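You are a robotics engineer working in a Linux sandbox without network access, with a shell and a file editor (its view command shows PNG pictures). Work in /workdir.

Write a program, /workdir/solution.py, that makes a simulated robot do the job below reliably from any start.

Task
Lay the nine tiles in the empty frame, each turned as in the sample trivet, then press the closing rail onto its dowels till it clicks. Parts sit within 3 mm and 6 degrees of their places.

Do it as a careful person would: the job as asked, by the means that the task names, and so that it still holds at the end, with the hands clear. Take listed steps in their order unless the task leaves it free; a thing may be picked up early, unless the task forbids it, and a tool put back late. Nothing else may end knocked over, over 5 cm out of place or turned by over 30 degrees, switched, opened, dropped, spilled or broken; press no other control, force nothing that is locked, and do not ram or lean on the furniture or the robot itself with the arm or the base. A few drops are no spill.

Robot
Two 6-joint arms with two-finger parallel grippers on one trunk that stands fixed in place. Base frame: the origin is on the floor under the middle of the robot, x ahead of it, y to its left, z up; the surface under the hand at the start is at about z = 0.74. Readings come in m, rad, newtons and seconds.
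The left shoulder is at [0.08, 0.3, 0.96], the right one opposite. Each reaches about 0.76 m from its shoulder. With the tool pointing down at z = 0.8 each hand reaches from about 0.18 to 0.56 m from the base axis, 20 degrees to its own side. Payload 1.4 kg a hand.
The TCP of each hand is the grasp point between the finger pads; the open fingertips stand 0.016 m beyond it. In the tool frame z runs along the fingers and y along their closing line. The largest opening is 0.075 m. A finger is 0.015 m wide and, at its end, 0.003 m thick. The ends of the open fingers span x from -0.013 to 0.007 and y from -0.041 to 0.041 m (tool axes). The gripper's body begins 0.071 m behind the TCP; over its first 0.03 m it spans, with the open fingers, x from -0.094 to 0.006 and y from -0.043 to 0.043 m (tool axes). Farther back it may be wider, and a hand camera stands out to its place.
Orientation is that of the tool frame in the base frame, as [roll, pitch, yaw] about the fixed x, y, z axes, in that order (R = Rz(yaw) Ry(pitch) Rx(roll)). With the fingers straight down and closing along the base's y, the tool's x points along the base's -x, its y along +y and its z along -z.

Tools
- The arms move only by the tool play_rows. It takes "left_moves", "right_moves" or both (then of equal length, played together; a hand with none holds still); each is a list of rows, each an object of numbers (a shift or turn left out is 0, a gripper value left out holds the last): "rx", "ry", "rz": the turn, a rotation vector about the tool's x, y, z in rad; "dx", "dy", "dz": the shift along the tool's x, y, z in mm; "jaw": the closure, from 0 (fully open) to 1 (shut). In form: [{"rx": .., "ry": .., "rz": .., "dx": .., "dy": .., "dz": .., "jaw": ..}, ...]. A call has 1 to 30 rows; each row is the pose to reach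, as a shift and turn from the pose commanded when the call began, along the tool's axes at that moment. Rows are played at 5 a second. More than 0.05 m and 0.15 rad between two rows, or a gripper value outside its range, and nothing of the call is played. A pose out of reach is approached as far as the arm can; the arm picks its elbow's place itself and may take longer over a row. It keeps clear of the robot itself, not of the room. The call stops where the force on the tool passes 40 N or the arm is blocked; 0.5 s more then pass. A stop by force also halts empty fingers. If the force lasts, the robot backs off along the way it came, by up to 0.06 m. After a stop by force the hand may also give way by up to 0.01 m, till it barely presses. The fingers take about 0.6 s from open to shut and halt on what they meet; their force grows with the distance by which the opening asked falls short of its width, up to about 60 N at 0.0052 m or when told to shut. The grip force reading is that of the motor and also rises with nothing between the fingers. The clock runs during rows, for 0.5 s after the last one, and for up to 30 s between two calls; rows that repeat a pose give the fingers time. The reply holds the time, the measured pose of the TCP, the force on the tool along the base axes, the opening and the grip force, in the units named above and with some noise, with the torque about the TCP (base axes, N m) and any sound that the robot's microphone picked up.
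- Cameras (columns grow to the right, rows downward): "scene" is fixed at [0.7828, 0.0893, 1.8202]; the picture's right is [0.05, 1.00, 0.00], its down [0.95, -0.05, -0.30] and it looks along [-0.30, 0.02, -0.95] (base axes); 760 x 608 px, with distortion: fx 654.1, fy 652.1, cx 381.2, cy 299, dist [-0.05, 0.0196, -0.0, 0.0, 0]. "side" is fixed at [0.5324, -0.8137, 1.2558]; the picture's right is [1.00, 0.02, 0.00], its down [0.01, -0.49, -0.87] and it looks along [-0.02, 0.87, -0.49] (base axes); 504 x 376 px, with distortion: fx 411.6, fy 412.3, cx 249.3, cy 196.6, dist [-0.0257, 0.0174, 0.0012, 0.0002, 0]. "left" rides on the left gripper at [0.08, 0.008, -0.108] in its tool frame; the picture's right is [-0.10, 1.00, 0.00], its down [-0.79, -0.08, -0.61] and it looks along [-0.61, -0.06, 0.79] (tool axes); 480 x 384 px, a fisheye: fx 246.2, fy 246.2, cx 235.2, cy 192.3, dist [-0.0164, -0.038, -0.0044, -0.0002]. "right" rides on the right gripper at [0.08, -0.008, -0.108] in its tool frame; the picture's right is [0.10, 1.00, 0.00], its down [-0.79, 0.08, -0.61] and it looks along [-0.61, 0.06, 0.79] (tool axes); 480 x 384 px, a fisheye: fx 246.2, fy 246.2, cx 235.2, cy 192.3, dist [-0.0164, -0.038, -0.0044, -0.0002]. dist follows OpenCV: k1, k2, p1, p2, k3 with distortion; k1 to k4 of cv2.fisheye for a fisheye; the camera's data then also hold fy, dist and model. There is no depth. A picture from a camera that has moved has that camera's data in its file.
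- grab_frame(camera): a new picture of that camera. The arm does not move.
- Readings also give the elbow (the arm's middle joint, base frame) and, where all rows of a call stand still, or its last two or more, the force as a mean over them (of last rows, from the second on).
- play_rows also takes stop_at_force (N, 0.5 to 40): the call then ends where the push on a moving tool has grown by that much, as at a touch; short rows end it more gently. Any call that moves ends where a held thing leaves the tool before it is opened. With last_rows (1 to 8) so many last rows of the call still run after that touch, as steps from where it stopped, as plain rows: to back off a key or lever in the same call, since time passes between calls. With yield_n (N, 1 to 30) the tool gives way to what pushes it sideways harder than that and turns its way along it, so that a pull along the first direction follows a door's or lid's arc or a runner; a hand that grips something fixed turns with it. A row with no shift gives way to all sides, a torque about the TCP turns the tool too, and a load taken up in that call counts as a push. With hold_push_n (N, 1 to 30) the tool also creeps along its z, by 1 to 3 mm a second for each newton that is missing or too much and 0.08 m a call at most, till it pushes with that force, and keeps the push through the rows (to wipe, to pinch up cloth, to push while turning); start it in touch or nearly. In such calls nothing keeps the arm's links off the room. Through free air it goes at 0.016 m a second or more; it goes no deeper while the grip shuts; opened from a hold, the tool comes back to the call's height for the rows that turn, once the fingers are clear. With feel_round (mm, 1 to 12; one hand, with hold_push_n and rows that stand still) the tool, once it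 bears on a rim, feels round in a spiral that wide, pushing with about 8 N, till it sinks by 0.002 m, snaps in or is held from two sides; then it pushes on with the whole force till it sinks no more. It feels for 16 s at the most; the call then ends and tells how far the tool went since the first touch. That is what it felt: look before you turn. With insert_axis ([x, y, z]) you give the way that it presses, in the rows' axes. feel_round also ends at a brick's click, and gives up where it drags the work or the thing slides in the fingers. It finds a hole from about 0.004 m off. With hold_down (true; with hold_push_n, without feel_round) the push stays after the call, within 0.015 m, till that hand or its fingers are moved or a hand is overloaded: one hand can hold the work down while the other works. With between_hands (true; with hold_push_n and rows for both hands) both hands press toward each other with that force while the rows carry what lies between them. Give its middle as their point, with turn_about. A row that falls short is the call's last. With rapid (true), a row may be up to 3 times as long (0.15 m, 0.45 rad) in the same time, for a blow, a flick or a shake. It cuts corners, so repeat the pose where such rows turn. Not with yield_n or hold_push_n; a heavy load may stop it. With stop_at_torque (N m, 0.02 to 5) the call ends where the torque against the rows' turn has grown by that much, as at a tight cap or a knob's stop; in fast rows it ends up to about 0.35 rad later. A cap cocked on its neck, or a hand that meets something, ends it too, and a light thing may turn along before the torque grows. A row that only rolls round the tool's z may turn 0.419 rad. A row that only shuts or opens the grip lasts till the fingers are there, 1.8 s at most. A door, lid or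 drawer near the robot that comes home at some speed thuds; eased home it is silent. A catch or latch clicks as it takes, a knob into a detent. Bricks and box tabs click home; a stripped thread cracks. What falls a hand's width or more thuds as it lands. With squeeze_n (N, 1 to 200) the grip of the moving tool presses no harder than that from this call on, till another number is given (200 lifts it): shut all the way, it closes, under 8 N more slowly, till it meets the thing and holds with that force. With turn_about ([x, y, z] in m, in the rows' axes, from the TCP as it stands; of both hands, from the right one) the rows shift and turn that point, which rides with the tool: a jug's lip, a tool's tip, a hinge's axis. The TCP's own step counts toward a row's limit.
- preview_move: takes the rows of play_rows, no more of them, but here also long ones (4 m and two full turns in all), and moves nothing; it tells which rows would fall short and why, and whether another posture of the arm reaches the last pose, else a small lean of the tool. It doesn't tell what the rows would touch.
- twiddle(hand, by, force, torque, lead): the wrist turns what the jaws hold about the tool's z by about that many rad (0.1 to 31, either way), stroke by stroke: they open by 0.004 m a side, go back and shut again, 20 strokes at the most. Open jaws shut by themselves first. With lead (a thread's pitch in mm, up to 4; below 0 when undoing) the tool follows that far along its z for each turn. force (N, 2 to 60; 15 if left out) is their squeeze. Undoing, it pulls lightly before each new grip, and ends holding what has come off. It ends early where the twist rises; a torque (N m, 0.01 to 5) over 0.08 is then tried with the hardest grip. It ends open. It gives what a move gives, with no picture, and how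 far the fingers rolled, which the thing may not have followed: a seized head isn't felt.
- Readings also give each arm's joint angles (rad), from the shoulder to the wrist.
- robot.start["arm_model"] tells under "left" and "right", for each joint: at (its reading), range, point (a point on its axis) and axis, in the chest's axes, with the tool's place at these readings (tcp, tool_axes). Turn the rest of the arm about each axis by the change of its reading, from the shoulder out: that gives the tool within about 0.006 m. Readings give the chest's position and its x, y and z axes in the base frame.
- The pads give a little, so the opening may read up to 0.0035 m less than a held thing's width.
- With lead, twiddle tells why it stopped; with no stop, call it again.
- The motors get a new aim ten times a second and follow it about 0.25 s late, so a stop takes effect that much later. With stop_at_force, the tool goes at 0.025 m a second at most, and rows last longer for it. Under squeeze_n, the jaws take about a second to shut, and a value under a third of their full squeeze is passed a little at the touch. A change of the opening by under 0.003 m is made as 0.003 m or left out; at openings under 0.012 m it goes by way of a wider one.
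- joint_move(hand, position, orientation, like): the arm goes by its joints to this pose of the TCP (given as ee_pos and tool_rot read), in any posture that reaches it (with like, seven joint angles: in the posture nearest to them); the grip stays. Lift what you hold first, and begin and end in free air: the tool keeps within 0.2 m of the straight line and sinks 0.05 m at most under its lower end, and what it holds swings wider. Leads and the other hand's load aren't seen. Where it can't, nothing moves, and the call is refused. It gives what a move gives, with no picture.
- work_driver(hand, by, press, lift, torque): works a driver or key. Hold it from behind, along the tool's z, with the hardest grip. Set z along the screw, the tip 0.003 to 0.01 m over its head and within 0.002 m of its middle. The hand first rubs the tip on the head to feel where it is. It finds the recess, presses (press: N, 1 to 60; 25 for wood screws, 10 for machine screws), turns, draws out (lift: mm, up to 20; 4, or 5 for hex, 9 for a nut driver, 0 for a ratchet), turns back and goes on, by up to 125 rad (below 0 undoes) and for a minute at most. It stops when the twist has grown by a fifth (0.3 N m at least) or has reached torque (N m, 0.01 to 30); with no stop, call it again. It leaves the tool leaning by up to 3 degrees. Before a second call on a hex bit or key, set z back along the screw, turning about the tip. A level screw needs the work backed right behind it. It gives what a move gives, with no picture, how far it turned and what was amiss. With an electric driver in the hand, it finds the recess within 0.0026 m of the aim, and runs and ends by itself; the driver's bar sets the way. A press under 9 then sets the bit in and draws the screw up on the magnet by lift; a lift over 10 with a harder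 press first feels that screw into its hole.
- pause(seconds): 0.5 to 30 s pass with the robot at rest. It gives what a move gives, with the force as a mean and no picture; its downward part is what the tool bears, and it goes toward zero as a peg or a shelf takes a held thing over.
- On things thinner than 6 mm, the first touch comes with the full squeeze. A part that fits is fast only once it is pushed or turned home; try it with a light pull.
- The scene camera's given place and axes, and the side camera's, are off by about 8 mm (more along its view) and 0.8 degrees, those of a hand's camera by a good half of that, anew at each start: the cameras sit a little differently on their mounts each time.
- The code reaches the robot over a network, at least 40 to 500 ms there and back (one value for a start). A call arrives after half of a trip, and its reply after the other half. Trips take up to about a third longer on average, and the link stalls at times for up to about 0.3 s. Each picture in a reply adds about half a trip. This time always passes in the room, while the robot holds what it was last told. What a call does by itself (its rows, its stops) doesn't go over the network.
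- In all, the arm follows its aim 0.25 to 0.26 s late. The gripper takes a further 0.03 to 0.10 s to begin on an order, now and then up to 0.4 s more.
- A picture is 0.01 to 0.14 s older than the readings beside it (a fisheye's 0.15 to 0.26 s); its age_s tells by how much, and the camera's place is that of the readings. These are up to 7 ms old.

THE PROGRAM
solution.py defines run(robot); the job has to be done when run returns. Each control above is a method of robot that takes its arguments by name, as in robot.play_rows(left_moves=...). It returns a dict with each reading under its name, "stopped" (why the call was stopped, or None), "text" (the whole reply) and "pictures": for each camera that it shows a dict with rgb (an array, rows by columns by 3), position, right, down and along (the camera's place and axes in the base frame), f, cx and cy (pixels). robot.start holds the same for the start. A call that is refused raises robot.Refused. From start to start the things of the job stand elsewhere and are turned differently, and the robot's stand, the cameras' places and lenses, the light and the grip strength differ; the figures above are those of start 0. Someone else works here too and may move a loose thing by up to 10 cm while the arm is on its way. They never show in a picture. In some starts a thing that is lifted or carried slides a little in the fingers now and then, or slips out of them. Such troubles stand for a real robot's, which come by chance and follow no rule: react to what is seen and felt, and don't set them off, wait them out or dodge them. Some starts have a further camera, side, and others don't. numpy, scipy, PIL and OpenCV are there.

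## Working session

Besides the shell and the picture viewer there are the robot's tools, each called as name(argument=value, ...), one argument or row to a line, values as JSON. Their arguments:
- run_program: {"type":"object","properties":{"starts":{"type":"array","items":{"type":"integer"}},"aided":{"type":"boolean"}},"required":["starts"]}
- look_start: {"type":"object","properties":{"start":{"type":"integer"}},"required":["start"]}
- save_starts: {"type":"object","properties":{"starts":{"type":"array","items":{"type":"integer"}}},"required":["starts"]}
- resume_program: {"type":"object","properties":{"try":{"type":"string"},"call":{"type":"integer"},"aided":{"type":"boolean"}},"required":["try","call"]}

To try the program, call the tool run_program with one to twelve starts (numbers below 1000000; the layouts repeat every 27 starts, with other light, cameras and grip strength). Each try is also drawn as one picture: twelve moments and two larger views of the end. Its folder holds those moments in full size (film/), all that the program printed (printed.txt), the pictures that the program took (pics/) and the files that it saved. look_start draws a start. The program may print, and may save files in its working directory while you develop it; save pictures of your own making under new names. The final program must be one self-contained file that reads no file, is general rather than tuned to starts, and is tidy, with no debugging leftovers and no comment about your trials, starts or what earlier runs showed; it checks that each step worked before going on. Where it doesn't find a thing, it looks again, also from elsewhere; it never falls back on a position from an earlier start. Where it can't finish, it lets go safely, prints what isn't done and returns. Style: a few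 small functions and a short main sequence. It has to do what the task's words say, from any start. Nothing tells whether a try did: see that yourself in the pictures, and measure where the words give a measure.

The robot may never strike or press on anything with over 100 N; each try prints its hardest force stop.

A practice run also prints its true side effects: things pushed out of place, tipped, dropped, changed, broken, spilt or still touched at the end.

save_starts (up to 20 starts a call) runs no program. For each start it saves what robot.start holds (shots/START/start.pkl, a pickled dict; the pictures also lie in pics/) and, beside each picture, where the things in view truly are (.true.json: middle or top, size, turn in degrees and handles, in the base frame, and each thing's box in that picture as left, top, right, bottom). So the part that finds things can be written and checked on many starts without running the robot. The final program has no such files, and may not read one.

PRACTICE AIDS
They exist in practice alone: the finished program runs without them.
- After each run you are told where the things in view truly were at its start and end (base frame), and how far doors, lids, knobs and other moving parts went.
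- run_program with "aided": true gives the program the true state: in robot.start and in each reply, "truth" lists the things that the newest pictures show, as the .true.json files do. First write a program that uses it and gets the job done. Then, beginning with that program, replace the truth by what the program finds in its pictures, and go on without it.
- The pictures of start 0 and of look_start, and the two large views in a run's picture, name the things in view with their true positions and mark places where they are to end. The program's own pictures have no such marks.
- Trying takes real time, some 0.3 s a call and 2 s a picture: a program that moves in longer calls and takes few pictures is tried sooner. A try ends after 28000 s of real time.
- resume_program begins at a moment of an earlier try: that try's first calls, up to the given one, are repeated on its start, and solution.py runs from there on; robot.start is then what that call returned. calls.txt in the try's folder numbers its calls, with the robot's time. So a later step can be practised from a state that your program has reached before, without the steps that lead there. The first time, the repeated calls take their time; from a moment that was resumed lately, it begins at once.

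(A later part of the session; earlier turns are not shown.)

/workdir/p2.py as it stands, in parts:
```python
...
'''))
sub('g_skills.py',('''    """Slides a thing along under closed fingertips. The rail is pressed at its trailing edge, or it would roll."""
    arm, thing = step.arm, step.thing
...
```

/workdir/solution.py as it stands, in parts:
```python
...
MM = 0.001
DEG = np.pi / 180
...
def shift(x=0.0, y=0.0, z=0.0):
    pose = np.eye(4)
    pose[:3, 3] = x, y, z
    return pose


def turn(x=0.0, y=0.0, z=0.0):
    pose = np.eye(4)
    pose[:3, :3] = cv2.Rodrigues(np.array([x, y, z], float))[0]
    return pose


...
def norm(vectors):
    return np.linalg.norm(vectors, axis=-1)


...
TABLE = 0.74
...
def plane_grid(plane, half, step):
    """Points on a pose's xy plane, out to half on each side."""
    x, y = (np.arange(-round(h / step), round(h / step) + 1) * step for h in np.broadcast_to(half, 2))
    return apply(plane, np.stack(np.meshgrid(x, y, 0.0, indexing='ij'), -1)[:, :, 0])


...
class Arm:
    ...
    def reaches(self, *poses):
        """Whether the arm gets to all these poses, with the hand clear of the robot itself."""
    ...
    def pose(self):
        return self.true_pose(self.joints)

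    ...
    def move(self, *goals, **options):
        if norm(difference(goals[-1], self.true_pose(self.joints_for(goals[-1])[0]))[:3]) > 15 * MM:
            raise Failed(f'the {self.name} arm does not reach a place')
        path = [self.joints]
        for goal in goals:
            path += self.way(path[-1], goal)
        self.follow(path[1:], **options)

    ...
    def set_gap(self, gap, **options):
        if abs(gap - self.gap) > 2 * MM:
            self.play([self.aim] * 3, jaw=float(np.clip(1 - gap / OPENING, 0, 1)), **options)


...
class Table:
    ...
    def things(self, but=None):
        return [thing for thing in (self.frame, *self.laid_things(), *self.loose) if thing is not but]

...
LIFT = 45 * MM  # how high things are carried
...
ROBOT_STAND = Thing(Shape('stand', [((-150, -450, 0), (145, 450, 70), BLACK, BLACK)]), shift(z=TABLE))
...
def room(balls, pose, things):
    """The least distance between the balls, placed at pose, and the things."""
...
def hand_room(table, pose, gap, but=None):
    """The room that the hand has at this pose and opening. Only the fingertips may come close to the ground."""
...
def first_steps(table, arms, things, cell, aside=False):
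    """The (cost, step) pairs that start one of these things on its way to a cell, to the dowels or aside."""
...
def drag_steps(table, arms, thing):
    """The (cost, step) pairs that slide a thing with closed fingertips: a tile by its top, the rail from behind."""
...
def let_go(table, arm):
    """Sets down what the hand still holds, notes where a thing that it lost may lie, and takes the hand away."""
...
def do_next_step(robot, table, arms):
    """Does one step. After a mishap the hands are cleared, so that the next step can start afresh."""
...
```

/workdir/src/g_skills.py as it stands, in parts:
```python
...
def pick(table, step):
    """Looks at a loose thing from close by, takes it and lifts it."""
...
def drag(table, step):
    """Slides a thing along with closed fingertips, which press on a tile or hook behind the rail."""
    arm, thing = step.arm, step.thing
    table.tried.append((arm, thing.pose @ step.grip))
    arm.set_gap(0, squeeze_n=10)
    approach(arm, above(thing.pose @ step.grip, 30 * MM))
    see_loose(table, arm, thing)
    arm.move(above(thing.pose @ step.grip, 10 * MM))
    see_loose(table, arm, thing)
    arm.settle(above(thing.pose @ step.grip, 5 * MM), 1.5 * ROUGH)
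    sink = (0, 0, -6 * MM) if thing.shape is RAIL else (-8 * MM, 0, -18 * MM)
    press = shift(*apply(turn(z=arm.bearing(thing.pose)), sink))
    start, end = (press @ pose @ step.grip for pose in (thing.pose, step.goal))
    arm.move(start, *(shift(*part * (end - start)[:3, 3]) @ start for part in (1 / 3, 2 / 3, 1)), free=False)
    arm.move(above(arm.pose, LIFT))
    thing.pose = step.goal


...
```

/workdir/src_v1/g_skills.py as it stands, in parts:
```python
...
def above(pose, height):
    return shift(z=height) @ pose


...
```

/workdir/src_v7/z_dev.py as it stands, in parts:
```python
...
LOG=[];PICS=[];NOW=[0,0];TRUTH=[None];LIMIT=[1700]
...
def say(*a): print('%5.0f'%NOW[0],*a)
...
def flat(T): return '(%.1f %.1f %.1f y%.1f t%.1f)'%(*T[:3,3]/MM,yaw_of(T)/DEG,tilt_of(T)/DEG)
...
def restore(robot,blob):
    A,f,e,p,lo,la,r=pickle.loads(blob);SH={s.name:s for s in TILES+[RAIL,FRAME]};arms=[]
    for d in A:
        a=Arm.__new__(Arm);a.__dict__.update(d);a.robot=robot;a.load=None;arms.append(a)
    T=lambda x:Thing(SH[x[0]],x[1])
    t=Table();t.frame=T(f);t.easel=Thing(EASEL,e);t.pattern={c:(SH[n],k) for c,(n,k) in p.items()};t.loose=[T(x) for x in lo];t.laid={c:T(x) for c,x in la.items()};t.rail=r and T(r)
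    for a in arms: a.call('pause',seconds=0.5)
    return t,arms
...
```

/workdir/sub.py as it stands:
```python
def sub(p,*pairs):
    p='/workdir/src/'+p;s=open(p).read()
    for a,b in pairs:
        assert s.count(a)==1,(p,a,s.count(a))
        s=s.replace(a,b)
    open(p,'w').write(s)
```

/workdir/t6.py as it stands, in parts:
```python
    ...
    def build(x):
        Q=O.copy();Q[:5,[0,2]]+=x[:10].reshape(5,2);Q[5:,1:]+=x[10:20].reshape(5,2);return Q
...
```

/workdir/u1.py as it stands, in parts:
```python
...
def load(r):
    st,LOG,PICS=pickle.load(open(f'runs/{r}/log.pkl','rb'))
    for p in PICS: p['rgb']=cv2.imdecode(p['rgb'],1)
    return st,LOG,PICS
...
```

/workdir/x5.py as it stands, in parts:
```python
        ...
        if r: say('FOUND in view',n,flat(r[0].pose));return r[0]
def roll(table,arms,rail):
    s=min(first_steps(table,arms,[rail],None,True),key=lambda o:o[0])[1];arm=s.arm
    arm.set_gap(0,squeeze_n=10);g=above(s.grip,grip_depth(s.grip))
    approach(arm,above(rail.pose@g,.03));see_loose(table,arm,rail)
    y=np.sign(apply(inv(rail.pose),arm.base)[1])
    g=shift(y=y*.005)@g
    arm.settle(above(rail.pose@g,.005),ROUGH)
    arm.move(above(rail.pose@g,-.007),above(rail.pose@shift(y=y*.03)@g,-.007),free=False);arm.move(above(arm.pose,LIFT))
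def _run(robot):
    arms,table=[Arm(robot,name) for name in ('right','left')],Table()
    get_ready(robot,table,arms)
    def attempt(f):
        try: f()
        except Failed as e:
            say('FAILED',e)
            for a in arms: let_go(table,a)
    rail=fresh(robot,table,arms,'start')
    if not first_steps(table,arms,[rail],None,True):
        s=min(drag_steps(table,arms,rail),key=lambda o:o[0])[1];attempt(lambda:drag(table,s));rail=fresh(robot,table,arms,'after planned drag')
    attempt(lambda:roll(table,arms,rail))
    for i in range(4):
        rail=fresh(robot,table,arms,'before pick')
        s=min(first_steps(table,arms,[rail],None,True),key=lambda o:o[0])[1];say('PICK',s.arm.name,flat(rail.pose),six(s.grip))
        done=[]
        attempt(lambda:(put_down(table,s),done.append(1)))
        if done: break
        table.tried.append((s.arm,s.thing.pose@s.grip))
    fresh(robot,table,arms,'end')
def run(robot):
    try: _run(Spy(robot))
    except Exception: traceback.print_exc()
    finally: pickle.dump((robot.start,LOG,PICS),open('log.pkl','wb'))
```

View /workdir/v/a.png

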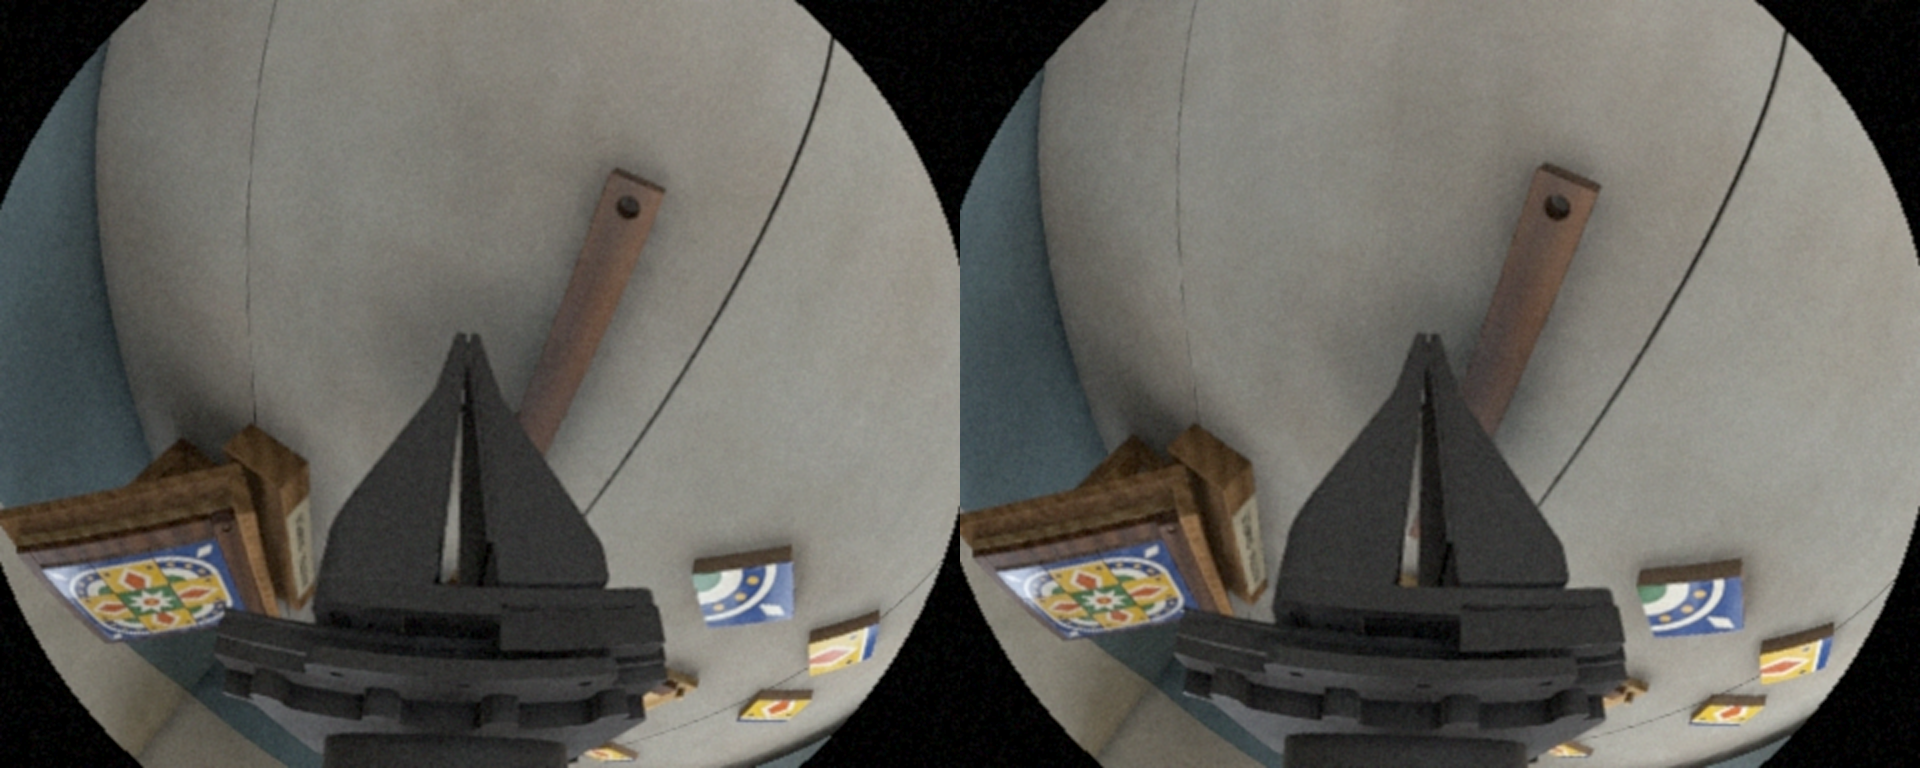

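```bash
cd /workdir && python3 - <<'E'
import sys; sys.path.insert(0,'/workdir')
from sub import sub
sub('g_skills.py',("sink = (0, 0, -6 * MM) if","sink = (0, 0, -9 * MM) if"))
s=open('/workdir/x5.py').read()
a=s.index("def roll");b=s.index("def _run")
s=s[:a]+'''def roll(table,arms,rail):
    opts=sorted(first_steps(table,arms,[rail],None,True),key=lambda o:o[0])
    P=[p for p in plane_grid(shift(.5,0,TABLE+5*MM),(.2,.4),.04).reshape(-1,3) if room(np.array([[0,0,0,.11]]),shift(*p),table.things(rail)+[ROBOT_STAND])>0]
    P.sort(key=lambda p:norm(p[:2]-[.4,0]))
    for _,s in opts[:4]:
      arm=s.arm
      for p,y,l in itertools.product(P,range(0,360,30),(70,-70)):
        tool=shift(p[0],p[1],TABLE+15*MM)@turn(z=y*DEG)@turn(x=l*DEG)@s.grip
        if arm.reaches(tool,above(tool,LIFT),tool@shift(z=-LIFT)) and hand_room(table,tool,20*MM,rail)>0:
            pick(table,s);tool=shift(p[0],p[1],TABLE+15*MM)@turn(z=y*DEG)@turn(x=l*DEG)@s.grip
            arm.move(above(tool,LIFT),tool);arm.load=None;arm.set_gap(23*MM);arm.move(tool@shift(z=-LIFT));say('ROLLED');return
    say('NO ROLL')
'''+s[b:]
s=s.replace("if not first_steps(table,arms,[rail],None,True):","if rail.pose[0,3]>.55 and drag_steps(table,arms,rail):").replace("[1];attempt(lambda:drag","[1];say('DRAG',flat(rail.pose),flat(s.goal));attempt(lambda:drag")
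s=s.replace("def run(robot):\n","_say=say\ndef say(*a):\n    if not str(a[0]).startswith(('mount','bias','   gap')) and 'frame' not in a: _say(*a)\ndef run(robot):\n")
open('/workdir/x5.py','w').write(s)
E
./build.sh solution.py src/z_dev.py x5.py
```

```text
(no output)
```

run_program(
  starts=[21,17,20,15,3,9,13,18],
  aided=true,
)

```text
start 21: the program ran to its end; ended at 148 s after 58 calls; force stops 0; side effects: none; picture: runs/027_start21/film.png
truly, at the start (base frame, m): green tile middle [0.524, 0.457, 0.745], turned 101.0 degrees; yellow tile middle [0.474, -0.101, 0.745], turned 3.0 degrees; blue tile middle [0.328, 0.265, 0.745], turned -110.0 degrees; yellow tile middle [0.367, -0.159, 0.745], turned 12.0 degrees; blue tile middle [0.529, -0.289, 0.745], turned 130.0 degrees; yellow tile middle [0.495, 0.302, 0.745], turned 134.0 degrees; blue tile middle [0.728, 0.277, 0.745], turned 11.0 degrees; yellow tile middle [0.46, 0.198, 0.745], turned 135.0 degrees; blue tile middle [0.353, 0.46, 0.745], turned -178.0 degrees; closing rail middle [0.68, -0.173, 0.745], turned -41.0 degrees; empty trivet frame middle [0.48, 0.05, 0.75], turned -90.0 degrees
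truly, at the end (base frame, m): green tile middle [0.524, 0.457, 0.745], turned 101.0 degrees; yellow tile middle [0.474, -0.101, 0.745], turned 3.0 degrees; blue tile middle [0.328, 0.265, 0.745], turned -110.0 degrees; yellow tile middle [0.367, -0.159, 0.745], turned 12.0 degrees; blue tile middle [0.529, -0.289, 0.745], turned 130.0 degrees; yellow tile middle [0.495, 0.302, 0.745], turned 134.0 degrees; blue tile middle [0.728, 0.277, 0.745], turned 11.0 degrees; yellow tile middle [0.46, 0.198, 0.745], turned 135.0 degrees; blue tile middle [0.353, 0.46, 0.745], turned -178.0 degrees; closing rail middle [0.266, 0.006, 0.745], turned 90.0 degrees
   42 TRUE start [0.68, -0.173, 0.745] -41.0 0
   42 FOUND in view 0 (679.1 -186.3 751.0 y-41.2 t0.0)
   42 DRAG (679.1 -186.3 751.0 y-41.2 t0.0) (557.0 -230.7 751.0 y-41.2 t0.0)
   60     p10 rail ag 1.00 [-1.5 -1.7 -1.0 | -1.2 -0.9 0.2]
   62     p11 rail ag 1.00 [-0.4 0.1 0.5 | -1.3 -0.4 0.2]
   81 TRUE after planned drag [0.572, -0.213, 0.745] -39.0 0
   81 FOUND in view 0 (570.1 -226.1 751.0 y-39.3 t0.0)
   81 NO ROLL
   81 TRUE before pick [0.572, -0.213, 0.745] -39.0 0
   81 FOUND in view 0 (570.1 -226.1 751.0 y-39.3 t0.0)
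   81 PICK right (570.1 -226.1 751.0 y-39.3 t0.0) [-65.0 0.0 9.0 | 0.0 180.0 0.0]
  110     p14 rail ag 0.98 [-1.4 -0.4 -2.2 | 0.7 2.2 -1.2]
  112     p15 rail ag 0.99 [0.8 -1.4 1.0 | -0.1 -1.8 -0.3]
  128     p16 rail ag 0.85 [-0.2 -0.1 0.2 | -0.0 -0.4 0.0]
  128    grip (-64.8 0.1 -6.7 y-10.3 t179.6) gap 16.2 F 29.3
  148 TRUE end [0.266, 0.006, 0.745] 90.0 0
  148 FOUND in view 0 (265.0 -2.5 751.0 y-90.4 t0.0)

start 17: the program ran to its end; ended at 158 s after 55 calls; force stops 0; side effects: none; picture: runs/027_start17/film.png
truly, at the start (base frame, m): green tile middle [0.402, 0.199, 0.745], turned 126.0 degrees; yellow tile middle [0.432, -0.189, 0.745], turned -21.0 degrees; blue tile middle [0.501, 0.15, 0.745], turned 81.0 degrees; yellow tile middle [0.628, -0.16, 0.745], turned 52.0 degrees; blue tile middle [0.453, -0.349, 0.745], turned 97.0 degrees; yellow tile middle [0.703, 0.245, 0.745], turned -44.0 degrees; blue tile middle [0.308, 0.007, 0.745], turned 97.0 degrees; yellow tile middle [0.587, 0.289, 0.745], turned 142.0 degrees; blue tile middle [0.449, 0.319, 0.745], turned 63.0 degrees; closing rail middle [0.665, -0.303, 0.745], turned -128.0 degrees
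truly, at the end (base frame, m): green tile middle [0.402, 0.199, 0.745], turned 126.0 degrees; yellow tile middle [0.432, -0.189, 0.745], turned -21.0 degrees; blue tile middle [0.501, 0.15, 0.745], turned 81.0 degrees; yellow tile middle [0.628, -0.16, 0.745], turned 52.0 degrees; blue tile middle [0.453, -0.349, 0.745], turned 97.0 degrees; yellow tile middle [0.703, 0.245, 0.745], turned -44.0 degrees; blue tile middle [0.308, 0.007, 0.745], turned 97.0 degrees; yellow tile middle [0.587, 0.289, 0.745], turned 142.0 degrees; blue tile middle [0.449, 0.319, 0.745], turned 63.0 degrees; closing rail middle [0.268, 0.149, 0.745], turned -90.0 degrees
   50 TRUE start [0.665, -0.303, 0.745] -128.0 0
   50 FOUND in view 0 (668.2 -301.4 751.0 y51.9 t0.0)
   50 DRAG (668.2 -301.4 751.0 y51.9 t0.0) (611.8 -280.9 751.0 y51.9 t0.0)
   67     p10 rail ag 0.99 [-0.8 0.6 -1.3 | 0.3 0.1 0.1]
   70     p11 rail ag 0.96 [0.8 1.4 -0.7 | 0.4 0.0 0.0]
   86 TRUE after planned drag [0.626, -0.287, 0.745] -131.0 0
   86 FOUND in view 0 (628.9 -285.9 751.0 y49.4 t0.0)
   86 NO ROLL
   86 TRUE before pick [0.626, -0.287, 0.745] -131.0 0
   86 FOUND in view 0 (629.0 -285.8 751.0 y49.5 t0.0)
   86 PICK right (629.0 -285.8 751.0 y49.5 t0.0) [-67.8 0.0 9.6 | 0.0 170.0 0.0]
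  112     p14 rail ag 0.91 [1.8 -5.1 0.6 | -0.5 0.8 0.1]
  115     p15 rail ag 0.89 [-0.2 0.0 -0.9 | 0.9 0.2 0.0]
  135     p16 rail ag 0.82 [-2.2 0.3 -1.3 | -0.8 -0.0 0.0]
  135    grip (-62.8 -0.2 -4.8 y9.0 t170.0) gap 16.1 F 27.5
  157 TRUE end [0.268, 0.149, 0.745] -90.0 0
  157 FOUND in view 0 (267.7 153.3 751.0 y-90.0 t0.0)

start 20: the program ran to its end; ended at 149 s after 52 calls; force stops 0; side effects: none; picture: runs/027_start20/film.png
truly, at the start (base frame, m): green tile middle [0.632, 0.172, 0.745], turned -121.0 degrees; yellow tile middle [0.3, -0.038, 0.745], turned 23.0 degrees; blue tile middle [0.54, 0.3, 0.745], turned -135.0 degrees; yellow tile middle [0.333, -0.137, 0.745], turned 141.0 degrees; blue tile middle [0.436, -0.149, 0.745], turned 137.0 degrees; yellow tile middle [0.326, 0.196, 0.745], turned 73.0 degrees; blue tile middle [0.552, 0.401, 0.745], turned -159.0 degrees; yellow tile middle [0.394, 0.297, 0.745], turned 89.0 degrees; blue tile middle [0.407, 0.204, 0.745], turned -108.0 degrees; closing rail middle [0.569, -0.193, 0.745], turned -89.0 degrees; empty trivet frame middle [0.48, 0.05, 0.75], turned -90.0 degrees
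truly, at the end (base frame, m): green tile middle [0.632, 0.172, 0.745], turned -121.0 degrees; yellow tile middle [0.3, -0.038, 0.745], turned 23.0 degrees; blue tile middle [0.54, 0.3, 0.745], turned -135.0 degrees; yellow tile middle [0.333, -0.137, 0.745], turned 141.0 degrees; blue tile middle [0.436, -0.149, 0.745], turned 137.0 degrees; yellow tile middle [0.326, 0.196, 0.745], turned 73.0 degrees; blue tile middle [0.552, 0.401, 0.745], turned -159.0 degrees; yellow tile middle [0.394, 0.297, 0.745], turned 89.0 degrees; blue tile middle [0.407, 0.204, 0.745], turned -108.0 degrees; closing rail middle [0.402, -0.255, 0.745], turned -92.0 degrees
   48 TRUE start [0.569, -0.193, 0.745] -89.0 0
   48 FOUND in view 0 (565.6 -205.3 751.0 y92.3 t0.0)
   48 DRAG (565.6 -205.3 751.0 y92.3 t0.0) (537.4 -195.1 751.0 y92.3 t0.0)
   66     p10 rail ag 0.84 [-1.9 5.4 9.6 | -0.3 -2.5 -0.1]
   68     p11 rail ag 0.83 [0.1 -0.1 -1.1 | -0.3 -0.9 0.0]
   81 TRUE after planned drag [0.552, -0.19, 0.745] -93.0 0
   81 FOUND in view 0 (548.5 -202.7 751.0 y88.0 t0.0)
   81 NO ROLL
   81 TRUE before pick [0.552, -0.19, 0.745] -93.0 0
   81 FOUND in view 0 (548.5 -202.7 751.0 y88.0 t0.0)
   81 PICK right (548.5 -202.7 751.0 y88.0 t0.0) [0.0 -0.0 10.0 | -180.0 0.0 0.0]
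  117     p14 rail ag 0.87 [2.6 4.2 -6.0 | 0.4 -3.5 1.4]
  119     p15 rail ag 0.90 [-0.7 -0.5 -0.0 | -0.5 -0.0 -0.0]
  129     p16 rail ag 0.49 [-8.5 -0.5 0.2 | 0.1 -1.7 -0.2]
  129    grip (8.4 0.5 -6.5 y-172.6 t178.3) gap 16.3 F 25.5
  148 TRUE end [0.402, -0.255, 0.745] -92.0 0
  148 FOUND in view 0 (398.2 -270.9 751.0 y-90.6 t0.0)

start 15: the program ran to its end; ended at 164 s after 52 calls; force stops 0; side effects: none; picture: runs/027_start15/film.png
truly, at the start (base frame, m): green tile middle [0.313, -0.024, 0.745], turned -145.0 degrees; yellow tile middle [0.392, -0.086, 0.745], turned 85.0 degrees; blue tile middle [0.489, 0.226, 0.745], turned 132.0 degrees; yellow tile middle [0.306, -0.24, 0.745], turned -149.0 degrees; blue tile middle [0.45, -0.267, 0.745], turned -10.0 degrees; yellow tile middle [0.578, 0.21, 0.745], turned -94.0 degrees; blue tile middle [0.705, 0.307, 0.745], turned -176.0 degrees; yellow tile middle [0.38, 0.237, 0.745], turned -55.0 degrees; blue tile middle [0.584, 0.387, 0.745], turned 11.0 degrees; closing rail middle [0.568, -0.138, 0.745], turned 18.0 degrees
truly, at the end (base frame, m): green tile middle [0.313, -0.024, 0.745], turned -145.0 degrees; yellow tile middle [0.392, -0.086, 0.745], turned 85.0 degrees; blue tile middle [0.489, 0.226, 0.745], turned 132.0 degrees; yellow tile middle [0.306, -0.24, 0.745], turned -149.0 degrees; blue tile middle [0.45, -0.267, 0.745], turned -10.0 degrees; yellow tile middle [0.578, 0.21, 0.745], turned -94.0 degrees; blue tile middle [0.705, 0.307, 0.745], turned -176.0 degrees; yellow tile middle [0.38, 0.237, 0.745], turned -55.0 degrees; blue tile middle [0.584, 0.387, 0.745], turned 11.0 degrees; closing rail middle [0.268, 0.122, 0.745], turned 90.0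 degrees
   52 TRUE start [0.568, -0.138, 0.745] 18.0 0
   52 FOUND in view 0 (561.5 -139.4 751.0 y18.4 t0.0)
   52 DRAG (561.5 -139.4 751.0 y18.4 t0.0) (556.3 -168.9 751.0 y18.4 t0.0)
   70     p10 rail ag 0.99 [-2.3 3.3 -3.9 | 1.8 0.6 0.1]
   73     p11 rail ag 0.99 [-0.5 1.0 0.7 | 1.3 -0.1 0.1]
   92 TRUE after planned drag [0.571, -0.149, 0.745] 25.0 0
   92 FOUND in view 0 (564.1 -150.1 751.0 y24.7 t0.0)
   92 NO ROLL
   92 TRUE before pick [0.571, -0.149, 0.745] 25.0 0
   92 FOUND in view 0 (564.1 -150.1 751.0 y24.7 t0.0)
   92 PICK right (564.1 -150.1 751.0 y24.7 t0.0) [-65.0 0.0 9.0 | 0.0 180.0 0.0]
  124     p14 rail ag 0.86 [-0.5 -1.4 -3.5 | -0.1 2.1 -0.2]
  127     p15 rail ag 0.72 [-1.8 1.0 4.9 | -0.1 -2.6 -0.3]
  142     p16 rail ag 0.95 [2.9 -0.1 0.8 | -0.2 0.1 -0.1]
  142    grip (-67.9 0.1 -7.9 y135.8 t179.8) gap 16.3 F 25.0
  163 TRUE end [0.268, 0.122, 0.745] 90.0 0
  163 FOUND in view 0 (260.2 121.4 751.0 y-90.3 t0.0)

start 3: the program ran to its end; ended at 89 s after 36 calls; force stops 0; side effects: none; picture: runs/027_start3/film.png
truly, at the start (base frame, m): green tile middle [0.348, 0.351, 0.745], turned -50.0 degrees; yellow tile middle [0.315, -0.195, 0.745], turned 127.0 degrees; blue tile middle [0.43, 0.101, 0.745], turned -22.0 degrees; yellow tile middle [0.446, -0.414, 0.745], turned 113.0 degrees; blue tile middle [0.667, -0.271, 0.745], turned -74.0 degrees; yellow tile middle [0.262, -0.054, 0.745], turned 92.0 degrees; blue tile middle [0.447, 0.304, 0.745], turned -157.0 degrees; yellow tile middle [0.31, 0.064, 0.745], turned -68.0 degrees; blue tile middle [0.519, 0.146, 0.745], turned 52.0 degrees; closing rail middle [0.465, -0.21, 0.745], turned 156.0 degrees; empty trivet frame middle [0.48, -0.05, 0.75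], turned -90.0 degrees
truly, at the end (base frame, m): green tile middle [0.348, 0.351, 0.745], turned -50.0 degrees; yellow tile middle [0.315, -0.195, 0.745], turned 127.0 degrees; blue tile middle [0.43, 0.101, 0.745], turned -22.0 degrees; yellow tile middle [0.446, -0.414, 0.745], turned 113.0 degrees; blue tile middle [0.667, -0.271, 0.745], turned -74.0 degrees; yellow tile middle [0.262, -0.054, 0.745], turned 92.0 degrees; blue tile middle [0.447, 0.304, 0.745], turned -157.0 degrees; yellow tile middle [0.31, 0.064, 0.745], turned -68.0 degrees; blue tile middle [0.519, 0.146, 0.745], turned 52.0 degrees; closing rail middle [0.461, -0.259, 0.745], turned -180.0 degrees
   43 TRUE start [0.465, -0.21, 0.745] 156.0 0
   43 FOUND in view 0 (446.3 -210.5 751.0 y-24.6 t0.0)
   43 NO ROLL
   43 TRUE before pick [0.465, -0.21, 0.745] 156.0 0
   43 FOUND in view 0 (446.0 -210.3 751.0 y-24.6 t0.0)
   43 PICK right (446.0 -210.3 751.0 y-24.6 t0.0) [-0.0 0.0 10.0 | 0.0 180.0 0.0]
   68     p11 rail ag 0.83 [0.2 -2.0 -1.0 | -0.2 2.0 0.1]
   69     p12 rail ag 0.86 [-1.1 -0.0 -0.0 | -0.4 -0.2 0.1]
   76     p13 rail ag 0.74 [0.9 0.0 1.6 | -0.1 -1.4 0.0]
   76    grip (-1.1 0.0 -7.5 y-9.4 t178.6) gap 16.2 F 29.3
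   89 TRUE end [0.461, -0.259, 0.745] -180.0 0
   89 FOUND in view 0 (441.8 -259.9 751.0 y0.3 t0.0)

start 9: the program ran to its end; ended at 99 s after 37 calls; force stops 0; side effects: none; picture: runs/027_start9/film.png
truly, at the start (base frame, m): green tile middle [0.632, 0.068, 0.745], turned -138.0 degrees; yellow tile middle [0.607, -0.202, 0.745], turned -124.0 degrees; blue tile middle [0.522, 0.132, 0.745], turned -91.0 degrees; yellow tile middle [0.55, -0.397, 0.745], turned 130.0 degrees; blue tile middle [0.552, -0.308, 0.745], turned -83.0 degrees; yellow tile middle [0.614, 0.17, 0.745], turned 71.0 degrees; blue tile middle [0.41, 0.364, 0.745], turned -111.0 degrees; yellow tile middle [0.445, 0.123, 0.745], turned -170.0 degrees; blue tile middle [0.227, 0.104, 0.745], turned 95.0 degrees; closing rail middle [0.36, -0.2, 0.745], turned 163.0 degrees; empty trivet frame middle [0.48, -0.05, 0.75], turned -90.0 degrees
truly, at the end (base frame, m): green tile middle [0.632, 0.068, 0.745], turned -138.0 degrees; yellow tile middle [0.607, -0.202, 0.745], turned -124.0 degrees; blue tile middle [0.522, 0.132, 0.745], turned -91.0 degrees; yellow tile middle [0.55, -0.397, 0.745], turned 130.0 degrees; blue tile middle [0.552, -0.308, 0.745], turned -83.0 degrees; yellow tile middle [0.614, 0.17, 0.745], turned 71.0 degrees; blue tile middle [0.41, 0.364, 0.745], turned -111.0 degrees; yellow tile middle [0.445, 0.123, 0.745], turned -170.0 degrees; blue tile middle [0.227, 0.104, 0.745], turned 95.0 degrees; closing rail middle [0.257, -0.04, 0.745], turned 178.0 degrees
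   46 TRUE start [0.36, -0.2, 0.745] 163.0 0
   46 FOUND in view 0 (365.0 -225.8 751.0 y-15.7 t0.0)
   46 NO ROLL
   46 TRUE before pick [0.36, -0.2, 0.745] 163.0 0
   46 FOUND in view 0 (365.0 -225.9 751.0 y-15.7 t0.0)
   46 PICK right (365.0 -225.9 751.0 y-15.7 t0.0) [-0.0 0.0 10.0 | 0.0 180.0 0.0]
   74     p11 rail ag 0.89 [-3.8 0.3 0.7 | 0.1 2.7 -0.1]
   76     p12 rail ag 0.91 [-0.5 -0.6 -0.6 | -0.1 -0.5 -0.2]
   84     p13 rail ag 0.69 [-1.0 0.1 -0.3 | 0.1 -1.4 0.0]
   84    grip (0.9 -0.1 -5.7 y5.4 t178.6) gap 16.1 F 26.1
   99 TRUE end [0.257, -0.04, 0.745] 178.0 0
   99 FOUND in view 0 (268.2 -67.6 751.0 y0.2 t0.0)

start 13: the program ran to its end; ended at 94 s after 37 calls; force stops 0; side effects: none; picture: runs/027_start13/film.png
truly, at the start (base frame, m): green tile middle [0.523, 0.106, 0.745], turned 33.0 degrees; yellow tile middle [0.548, -0.222, 0.745], turned 162.0 degrees; blue tile middle [0.646, 0.215, 0.745], turned 150.0 degrees; yellow tile middle [0.325, -0.204, 0.745], turned 39.0 degrees; blue tile middle [0.604, -0.332, 0.745], turned -21.0 degrees; yellow tile middle [0.391, 0.113, 0.745], turned -15.0 degrees; blue tile middle [0.336, -0.104, 0.745], turned -170.0 degrees; yellow tile middle [0.417, 0.264, 0.745], turned -95.0 degrees; blue tile middle [0.549, 0.349, 0.745], turned 77.0 degrees; closing rail middle [0.308, -0.361, 0.745], turned 49.0 degrees; empty trivet frame middle [0.48, -0.05, 0.75], turned -90.0 degrees
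truly, at the end (base frame, m): green tile middle [0.523, 0.106, 0.745], turned 33.0 degrees; yellow tile middle [0.548, -0.222, 0.745], turned 162.0 degrees; blue tile middle [0.646, 0.215, 0.745], turned 150.0 degrees; yellow tile middle [0.325, -0.204, 0.745], turned 39.0 degrees; blue tile middle [0.604, -0.332, 0.745], turned -21.0 degrees; yellow tile middle [0.391, 0.113, 0.745], turned -15.0 degrees; blue tile middle [0.336, -0.104, 0.745], turned -170.0 degrees; yellow tile middle [0.417, 0.264, 0.745], turned -95.0 degrees; blue tile middle [0.549, 0.349, 0.745], turned 77.0 degrees; closing rail middle [0.396, -0.322, 0.745], turned 0.0 degrees
   47 TRUE start [0.308, -0.361, 0.745] 49.0 0
   47 FOUND in view 0 (307.8 -355.7 751.0 y48.9 t0.0)
   47 NO ROLL
   47 TRUE before pick [0.308, -0.361, 0.745] 49.0 0
   47 FOUND in view 0 (307.9 -355.6 751.0 y48.9 t0.0)
   47 PICK right (307.9 -355.6 751.0 y48.9 t0.0) [-0.0 0.0 10.0 | 0.0 180.0 0.0]
   68     p11 rail ag 0.71 [-3.2 -1.0 2.6 | -0.9 4.4 0.7]
   70     p12 rail ag 0.71 [-1.8 -0.2 -1.5 | -0.0 -0.4 -0.1]
   80     p13 rail ag 0.64 [5.2 0.0 -1.0 | 0.2 -0.1 -0.1]
   80    grip (-5.2 -0.0 -4.9 y132.1 t179.8) gap 16.0 F 25.6
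   94 TRUE end [0.396, -0.322, 0.745] 0.0 0
   94 FOUND in view 0 (396.2 -317.8 751.0 y-0.1 t0.0)

start 18: the program ran to its end; ended at 99 s after 39 calls; force stops 0; side effects: none; picture: runs/027_start18/film.png
truly, at the start (base frame, m): green tile middle [0.323, 0.393, 0.745], turned -48.0 degrees; yellow tile middle [0.613, -0.143, 0.745], turned -21.0 degrees; blue tile middle [0.463, 0.219, 0.745], turned 152.0 degrees; yellow tile middle [0.5, -0.292, 0.745], turned 155.0 degrees; blue tile middle [0.327, -0.105, 0.745], turned -162.0 degrees; yellow tile middle [0.66, 0.218, 0.745], turned -53.0 degrees; blue tile middle [0.634, 0.316, 0.745], turned 80.0 degrees; yellow tile middle [0.296, 0.269, 0.745], turned -127.0 degrees; blue tile middle [0.521, 0.306, 0.745], turned 139.0 degrees; closing rail middle [0.427, -0.204, 0.745], turned -88.0 degrees; empty trivet frame middle [0.48, 0.05, 0.75], turned -90.0 degrees
truly, at the end (base frame, m): green tile middle [0.323, 0.393, 0.745], turned -48.0 degrees; yellow tile middle [0.613, -0.143, 0.745], turned -21.0 degrees; blue tile middle [0.463, 0.219, 0.745], turned 152.0 degrees; yellow tile middle [0.5, -0.292, 0.745], turned 155.0 degrees; blue tile middle [0.327, -0.105, 0.745], turned -162.0 degrees; yellow tile middle [0.66, 0.218, 0.745], turned -53.0 degrees; blue tile middle [0.634, 0.316, 0.745], turned 80.0 degrees; yellow tile middle [0.296, 0.269, 0.745], turned -127.0 degrees; blue tile middle [0.521, 0.306, 0.745], turned 139.0 degrees; closing rail middle [0.256, 0.028, 0.745], turned 180.0 degrees
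   43 TRUE start [0.427, -0.204, 0.745] -88.0 0
   43 FOUND in view 0 (424.7 -209.0 751.0 y92.4 t0.0)
   43 NO ROLL
   43 TRUE before pick [0.427, -0.204, 0.745] -88.0 0
   43 FOUND in view 0 (424.7 -209.0 751.0 y92.4 t0.0)
   43 PICK right (424.7 -209.0 751.0 y92.4 t0.0) [-0.0 0.0 10.0 | 0.0 180.0 0.0]
   68     p11 rail ag 0.82 [5.5 3.1 3.3 | -0.2 4.3 0.1]
   70     p12 rail ag 0.76 [-0.5 1.1 -2.4 | 0.6 -0.3 -0.2]
   78     p13 rail ag 0.58 [3.8 0.1 -1.3 | 0.1 0.1 0.0]
   78    grip (-3.8 -0.1 -4.7 y-59.7 t179.9) gap 16.2 F 25.8
   99 TRUE end [0.256, 0.028, 0.745] 180.0 0
   99 FOUND in view 0 (263.1 24.5 751.0 y0.6 t0.0)
```

```bash
cd /workdir && cat > mkres2.py <<'E'
import sys,pickle,base64,subprocess
B={}
for a in sys.argv[1:]:
    run,call=a.split(':');st,LOG,_=pickle.load(open(f'runs/{run}/log.pkl','rb'))
    t=[e[3]['t'] for e in LOG if e[0]=='call' and e[1]<=int(call)][-1]
    B[t]=base64.b64encode(pickle.load(open(f'runs/{run}/states.pkl','rb'))[int(call)])
subprocess.run('./build.sh solution.py src/z_dev.py',shell=True)
open('solution.py','a').write(f"\nimport base64\nBLOBS={B!r}\n"+'''
LIMIT[0]=3000
def _run(robot):
    table,arms=restore(robot,base64.b64decode(BLOBS[min(BLOBS,key=lambda t:abs(t-robot.start['t']))]));table.disturbed=True
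    for _ in range(30):
        if table.clicked or table.mishaps>=6: break
        do_next_step(robot,table,arms)
    for arm in arms: let_go(table,arm)
    print('closed',table.closed)
''')
print(list(B))
E
python3 mkres2.py 025_start56:602 025_start98:694; sed -n 600,604p runs/025_start56/calls.txt | cut -c1-100; sed -n 692,696p runs/025_start98/calls.txt | cut -c1-100
```

```text
[1100.7, 1277.5]
600 1098.5 s joint_move
601 1099.9 s play_rows
602 1100.7 s joint_move
603 1100.8 s grab_frame
604 1103.5 s play_rows
692 1276.0 s play_rows
693 1276.8 s joint_move
694 1277.5 s joint_move
695 1277.6 s grab_frame
696 1285.3 s play_rows
```

resume_program(
  try="025_start56",
  call=602,
  aided=true,
)

```text
start 56: the program ran to its end; ended at 1312 s after 106 calls; force stops 0; side effects: none; picture: runs/028_start56/film.png
truly, at the start (base frame, m): green tile middle [0.644, 0.103, 0.745], turned -78.0 degrees; yellow tile middle [0.568, -0.455, 0.745], turned -162.0 degrees; blue tile middle [0.423, 0.252, 0.745], turned 108.0 degrees; yellow tile middle [0.509, -0.211, 0.745], turned 170.0 degrees; blue tile middle [0.495, -0.35, 0.745], turned -109.0 degrees; yellow tile middle [0.425, 0.377, 0.745], turned 157.0 degrees; blue tile middle [0.252, 0.069, 0.745], turned -157.0 degrees; yellow tile middle [0.381, 0.135, 0.745], turned -58.0 degrees; blue tile middle [0.515, 0.295, 0.745], turned -61.0 degrees; closing rail middle [0.256, -0.209, 0.745], turned 134.0 degrees; empty trivet frame middle [0.48, -0.05, 0.75], turned -90.0 degrees
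truly, at the end (base frame, m): green tile middle [0.482, -0.048, 0.756], turned -90.0 degrees; yellow tile middle [0.481, 0.002, 0.756], turned 0.0 degrees; blue tile middle [0.432, -0.101, 0.756], turned -180.0 degrees; yellow tile middle [0.482, -0.1, 0.756], turned -180.0 degrees; blue tile middle [0.531, 0.002, 0.756], turned 0.0 degrees; yellow tile middle [0.431, -0.048, 0.756], turned 90.0 degrees; blue tile middle [0.431, 0.002, 0.756], turned 90.0 degrees; yellow tile middle [0.532, -0.048, 0.756], turned -90.0 degrees; blue tile middle [0.532, -0.1, 0.756], turned -90.0 degrees; closing rail middle [0.396, -0.05, 0.757], turned -90.0 degrees
0.6  6.8] [6.8 6.9]
 1282    gap asked 47.0 got 46.8 F 0.0
 1284 STATE at call 94
 1284    SEAT [0. 0. 2. 0. 0. 2.] [2. 2.]
 1284 MAP frame (481.6 -70.7 750.0 y0.4 t0.0) missing [0, 0, 0, 0] call 94
 1284 STEP press_rail right frame (481.6 -70.7 750.0 y0.4 t0.0) lean 0 -> None 
 1292     p25 frame ag 0.92 [1.5 -2.1 -1.0 | 0.8 -0.2 -0.2]
 1292     p25 rail ag 0.84 [-0.2 0.1 -0.2 | -0.5 0.1 -0.0]
 1292    SEAT [-0.2  0.1  1.6 -0.2  0.1  1.9] [2.  1.7]
 1292    SEAT [-0.  -0.1  1.2 -0.   0.1  2. ] [2.  1.3]
 1292    SEAT [-0.  -0.1  1.2 -0.   0.1  2. ] [2.  1.3]
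 1292    rail (-85.0 -0.0 12.6 y89.9 t0.2) off 2.0
 1300    TEXT 99 ['heard: snap']
 1302     p26 frame ag 0.84 [-1.6 1.0 1.0 | -0.1 -0.1 0.3]
 1302     p26 rail ag 0.59 [-1.1 1.1 3.1 | 1.8 1.4 -0.6]
 1302    SEAT [-1.2  0.2  2.2 -1.1  2.   7.2] [7.5 2.5]
 1302    SEAT [ 0.  -0.3  0.2  0.  -0.3  0.5] [0.6 0.4]
 1302    SEAT [ 0.  -0.3  0.2  0.  -0.3  0.5] [0.6 0.4]
 1302    rail (-84.7 0.0 11.3 y90.0 t0.1) off 0.6
closed True
```

resume_program(
  try="025_start98",
  call=694,
  aided=true,
)

```text
start 98: the program ran to its end; ended at 1483 s after 125 calls; force stops 2, the hardest at 40 N; side effects: none; picture: runs/029_start98/film.png
truly, at the start (base frame, m): green tile middle [0.402, 0.199, 0.745], turned 125.0 degrees; yellow tile middle [0.432, -0.189, 0.745], turned -21.0 degrees; blue tile middle [0.501, 0.15, 0.745], turned 81.0 degrees; yellow tile middle [0.628, -0.161, 0.745], turned 52.0 degrees; blue tile middle [0.453, -0.35, 0.745], turned 97.0 degrees; yellow tile middle [0.703, 0.245, 0.745], turned -44.0 degrees; blue tile middle [0.308, 0.007, 0.745], turned 97.0 degrees; yellow tile middle [0.587, 0.289, 0.745], turned 142.0 degrees; blue tile middle [0.449, 0.319, 0.745], turned 63.0 degrees; closing rail middle [0.665, -0.303, 0.745], turned -128.0 degrees; empty trivet frame middle [0.48, 0.0, 0.75], turned -90.0 degrees
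truly, at the end (base frame, m): green tile middle [0.481, 0.0, 0.756], turned 89.0 degrees; yellow tile middle [0.531, -0.001, 0.756], turned -91.0 degrees; blue tile middle [0.531, -0.052, 0.756], turned -90.0 degrees; yellow tile middle [0.482, 0.05, 0.756], turned 0.0 degrees; blue tile middle [0.431, -0.052, 0.756], turned 180.0 degrees; yellow tile middle [0.431, -0.001, 0.756], turned 88.0 degrees; blue tile middle [0.532, 0.05, 0.756], turned 0.0 degrees; yellow tile middle [0.481, -0.052, 0.756], turned 180.0 degrees; blue tile middle [0.431, 0.05, 0.756], turned 90.0 degrees; closing rail middle [0.396, -0.001, 0.757], turned -90.0 degrees
 [8.2 7.9]
 1443    gap asked 47.0 got 47.2 F 0.1
 1444 STATE at call 109
 1444    SEAT [-0. -0.  2. -0. -0.  2.] [2. 2.]
 1444 MAP frame (481.9 11.2 750.0 y-0.6 t0.0) missing [0, 0, 0, 0] call 109
 1444 STEP press_rail left frame (481.9 11.2 750.0 y-0.6 t0.0) lean 0 -> None 
 1460     p27 frame ag 0.89 [-0.3 0.3 0.2 | -0.2 0.1 -0.0]
 1460     p27 rail ag 0.86 [0.5 0.1 -0.4 | -0.9 0.6 -0.1]
 1460    SEAT [ 0.5 -0.1  0.8  0.5  0.3  2.5] [2.6 0.9]
 1460    SEAT [ 0.   0.1  1.5  0.  -0.2  1.6] [1.6 1.5]
 1460    SEAT [ 0.   0.1  1.5  0.  -0.2  1.6] [1.6 1.5]
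 1460    rail (-85.0 0.0 12.5 y90.1 t0.0) off 1.6
 1468    TEXT 116 ['heard: snap']
 1471     p28 frame ag 0.88 [-0.8 -0.6 0.9 | 0.2 -0.1 -0.2]
 1471     p28 rail ag 0.53 [-0.5 -0.4 -1.5 | 0.2 -0.6 0.1]
 1471    SEAT [-0.5 -0.1  0.9 -0.5 -0.8 -0.9] [1.3 1.1]
 1471    SEAT [-0.  -0.4  0.2 -0.  -0.4 -0.1] [0.4 0.5]
 1471    SEAT [-0.  -0.4  0.2 -0.  -0.4 -0.1] [0.4 0.5]
 1471    rail (-84.6 -0.0 11.0 y90.0 t0.1) off 0.5
closed True
```

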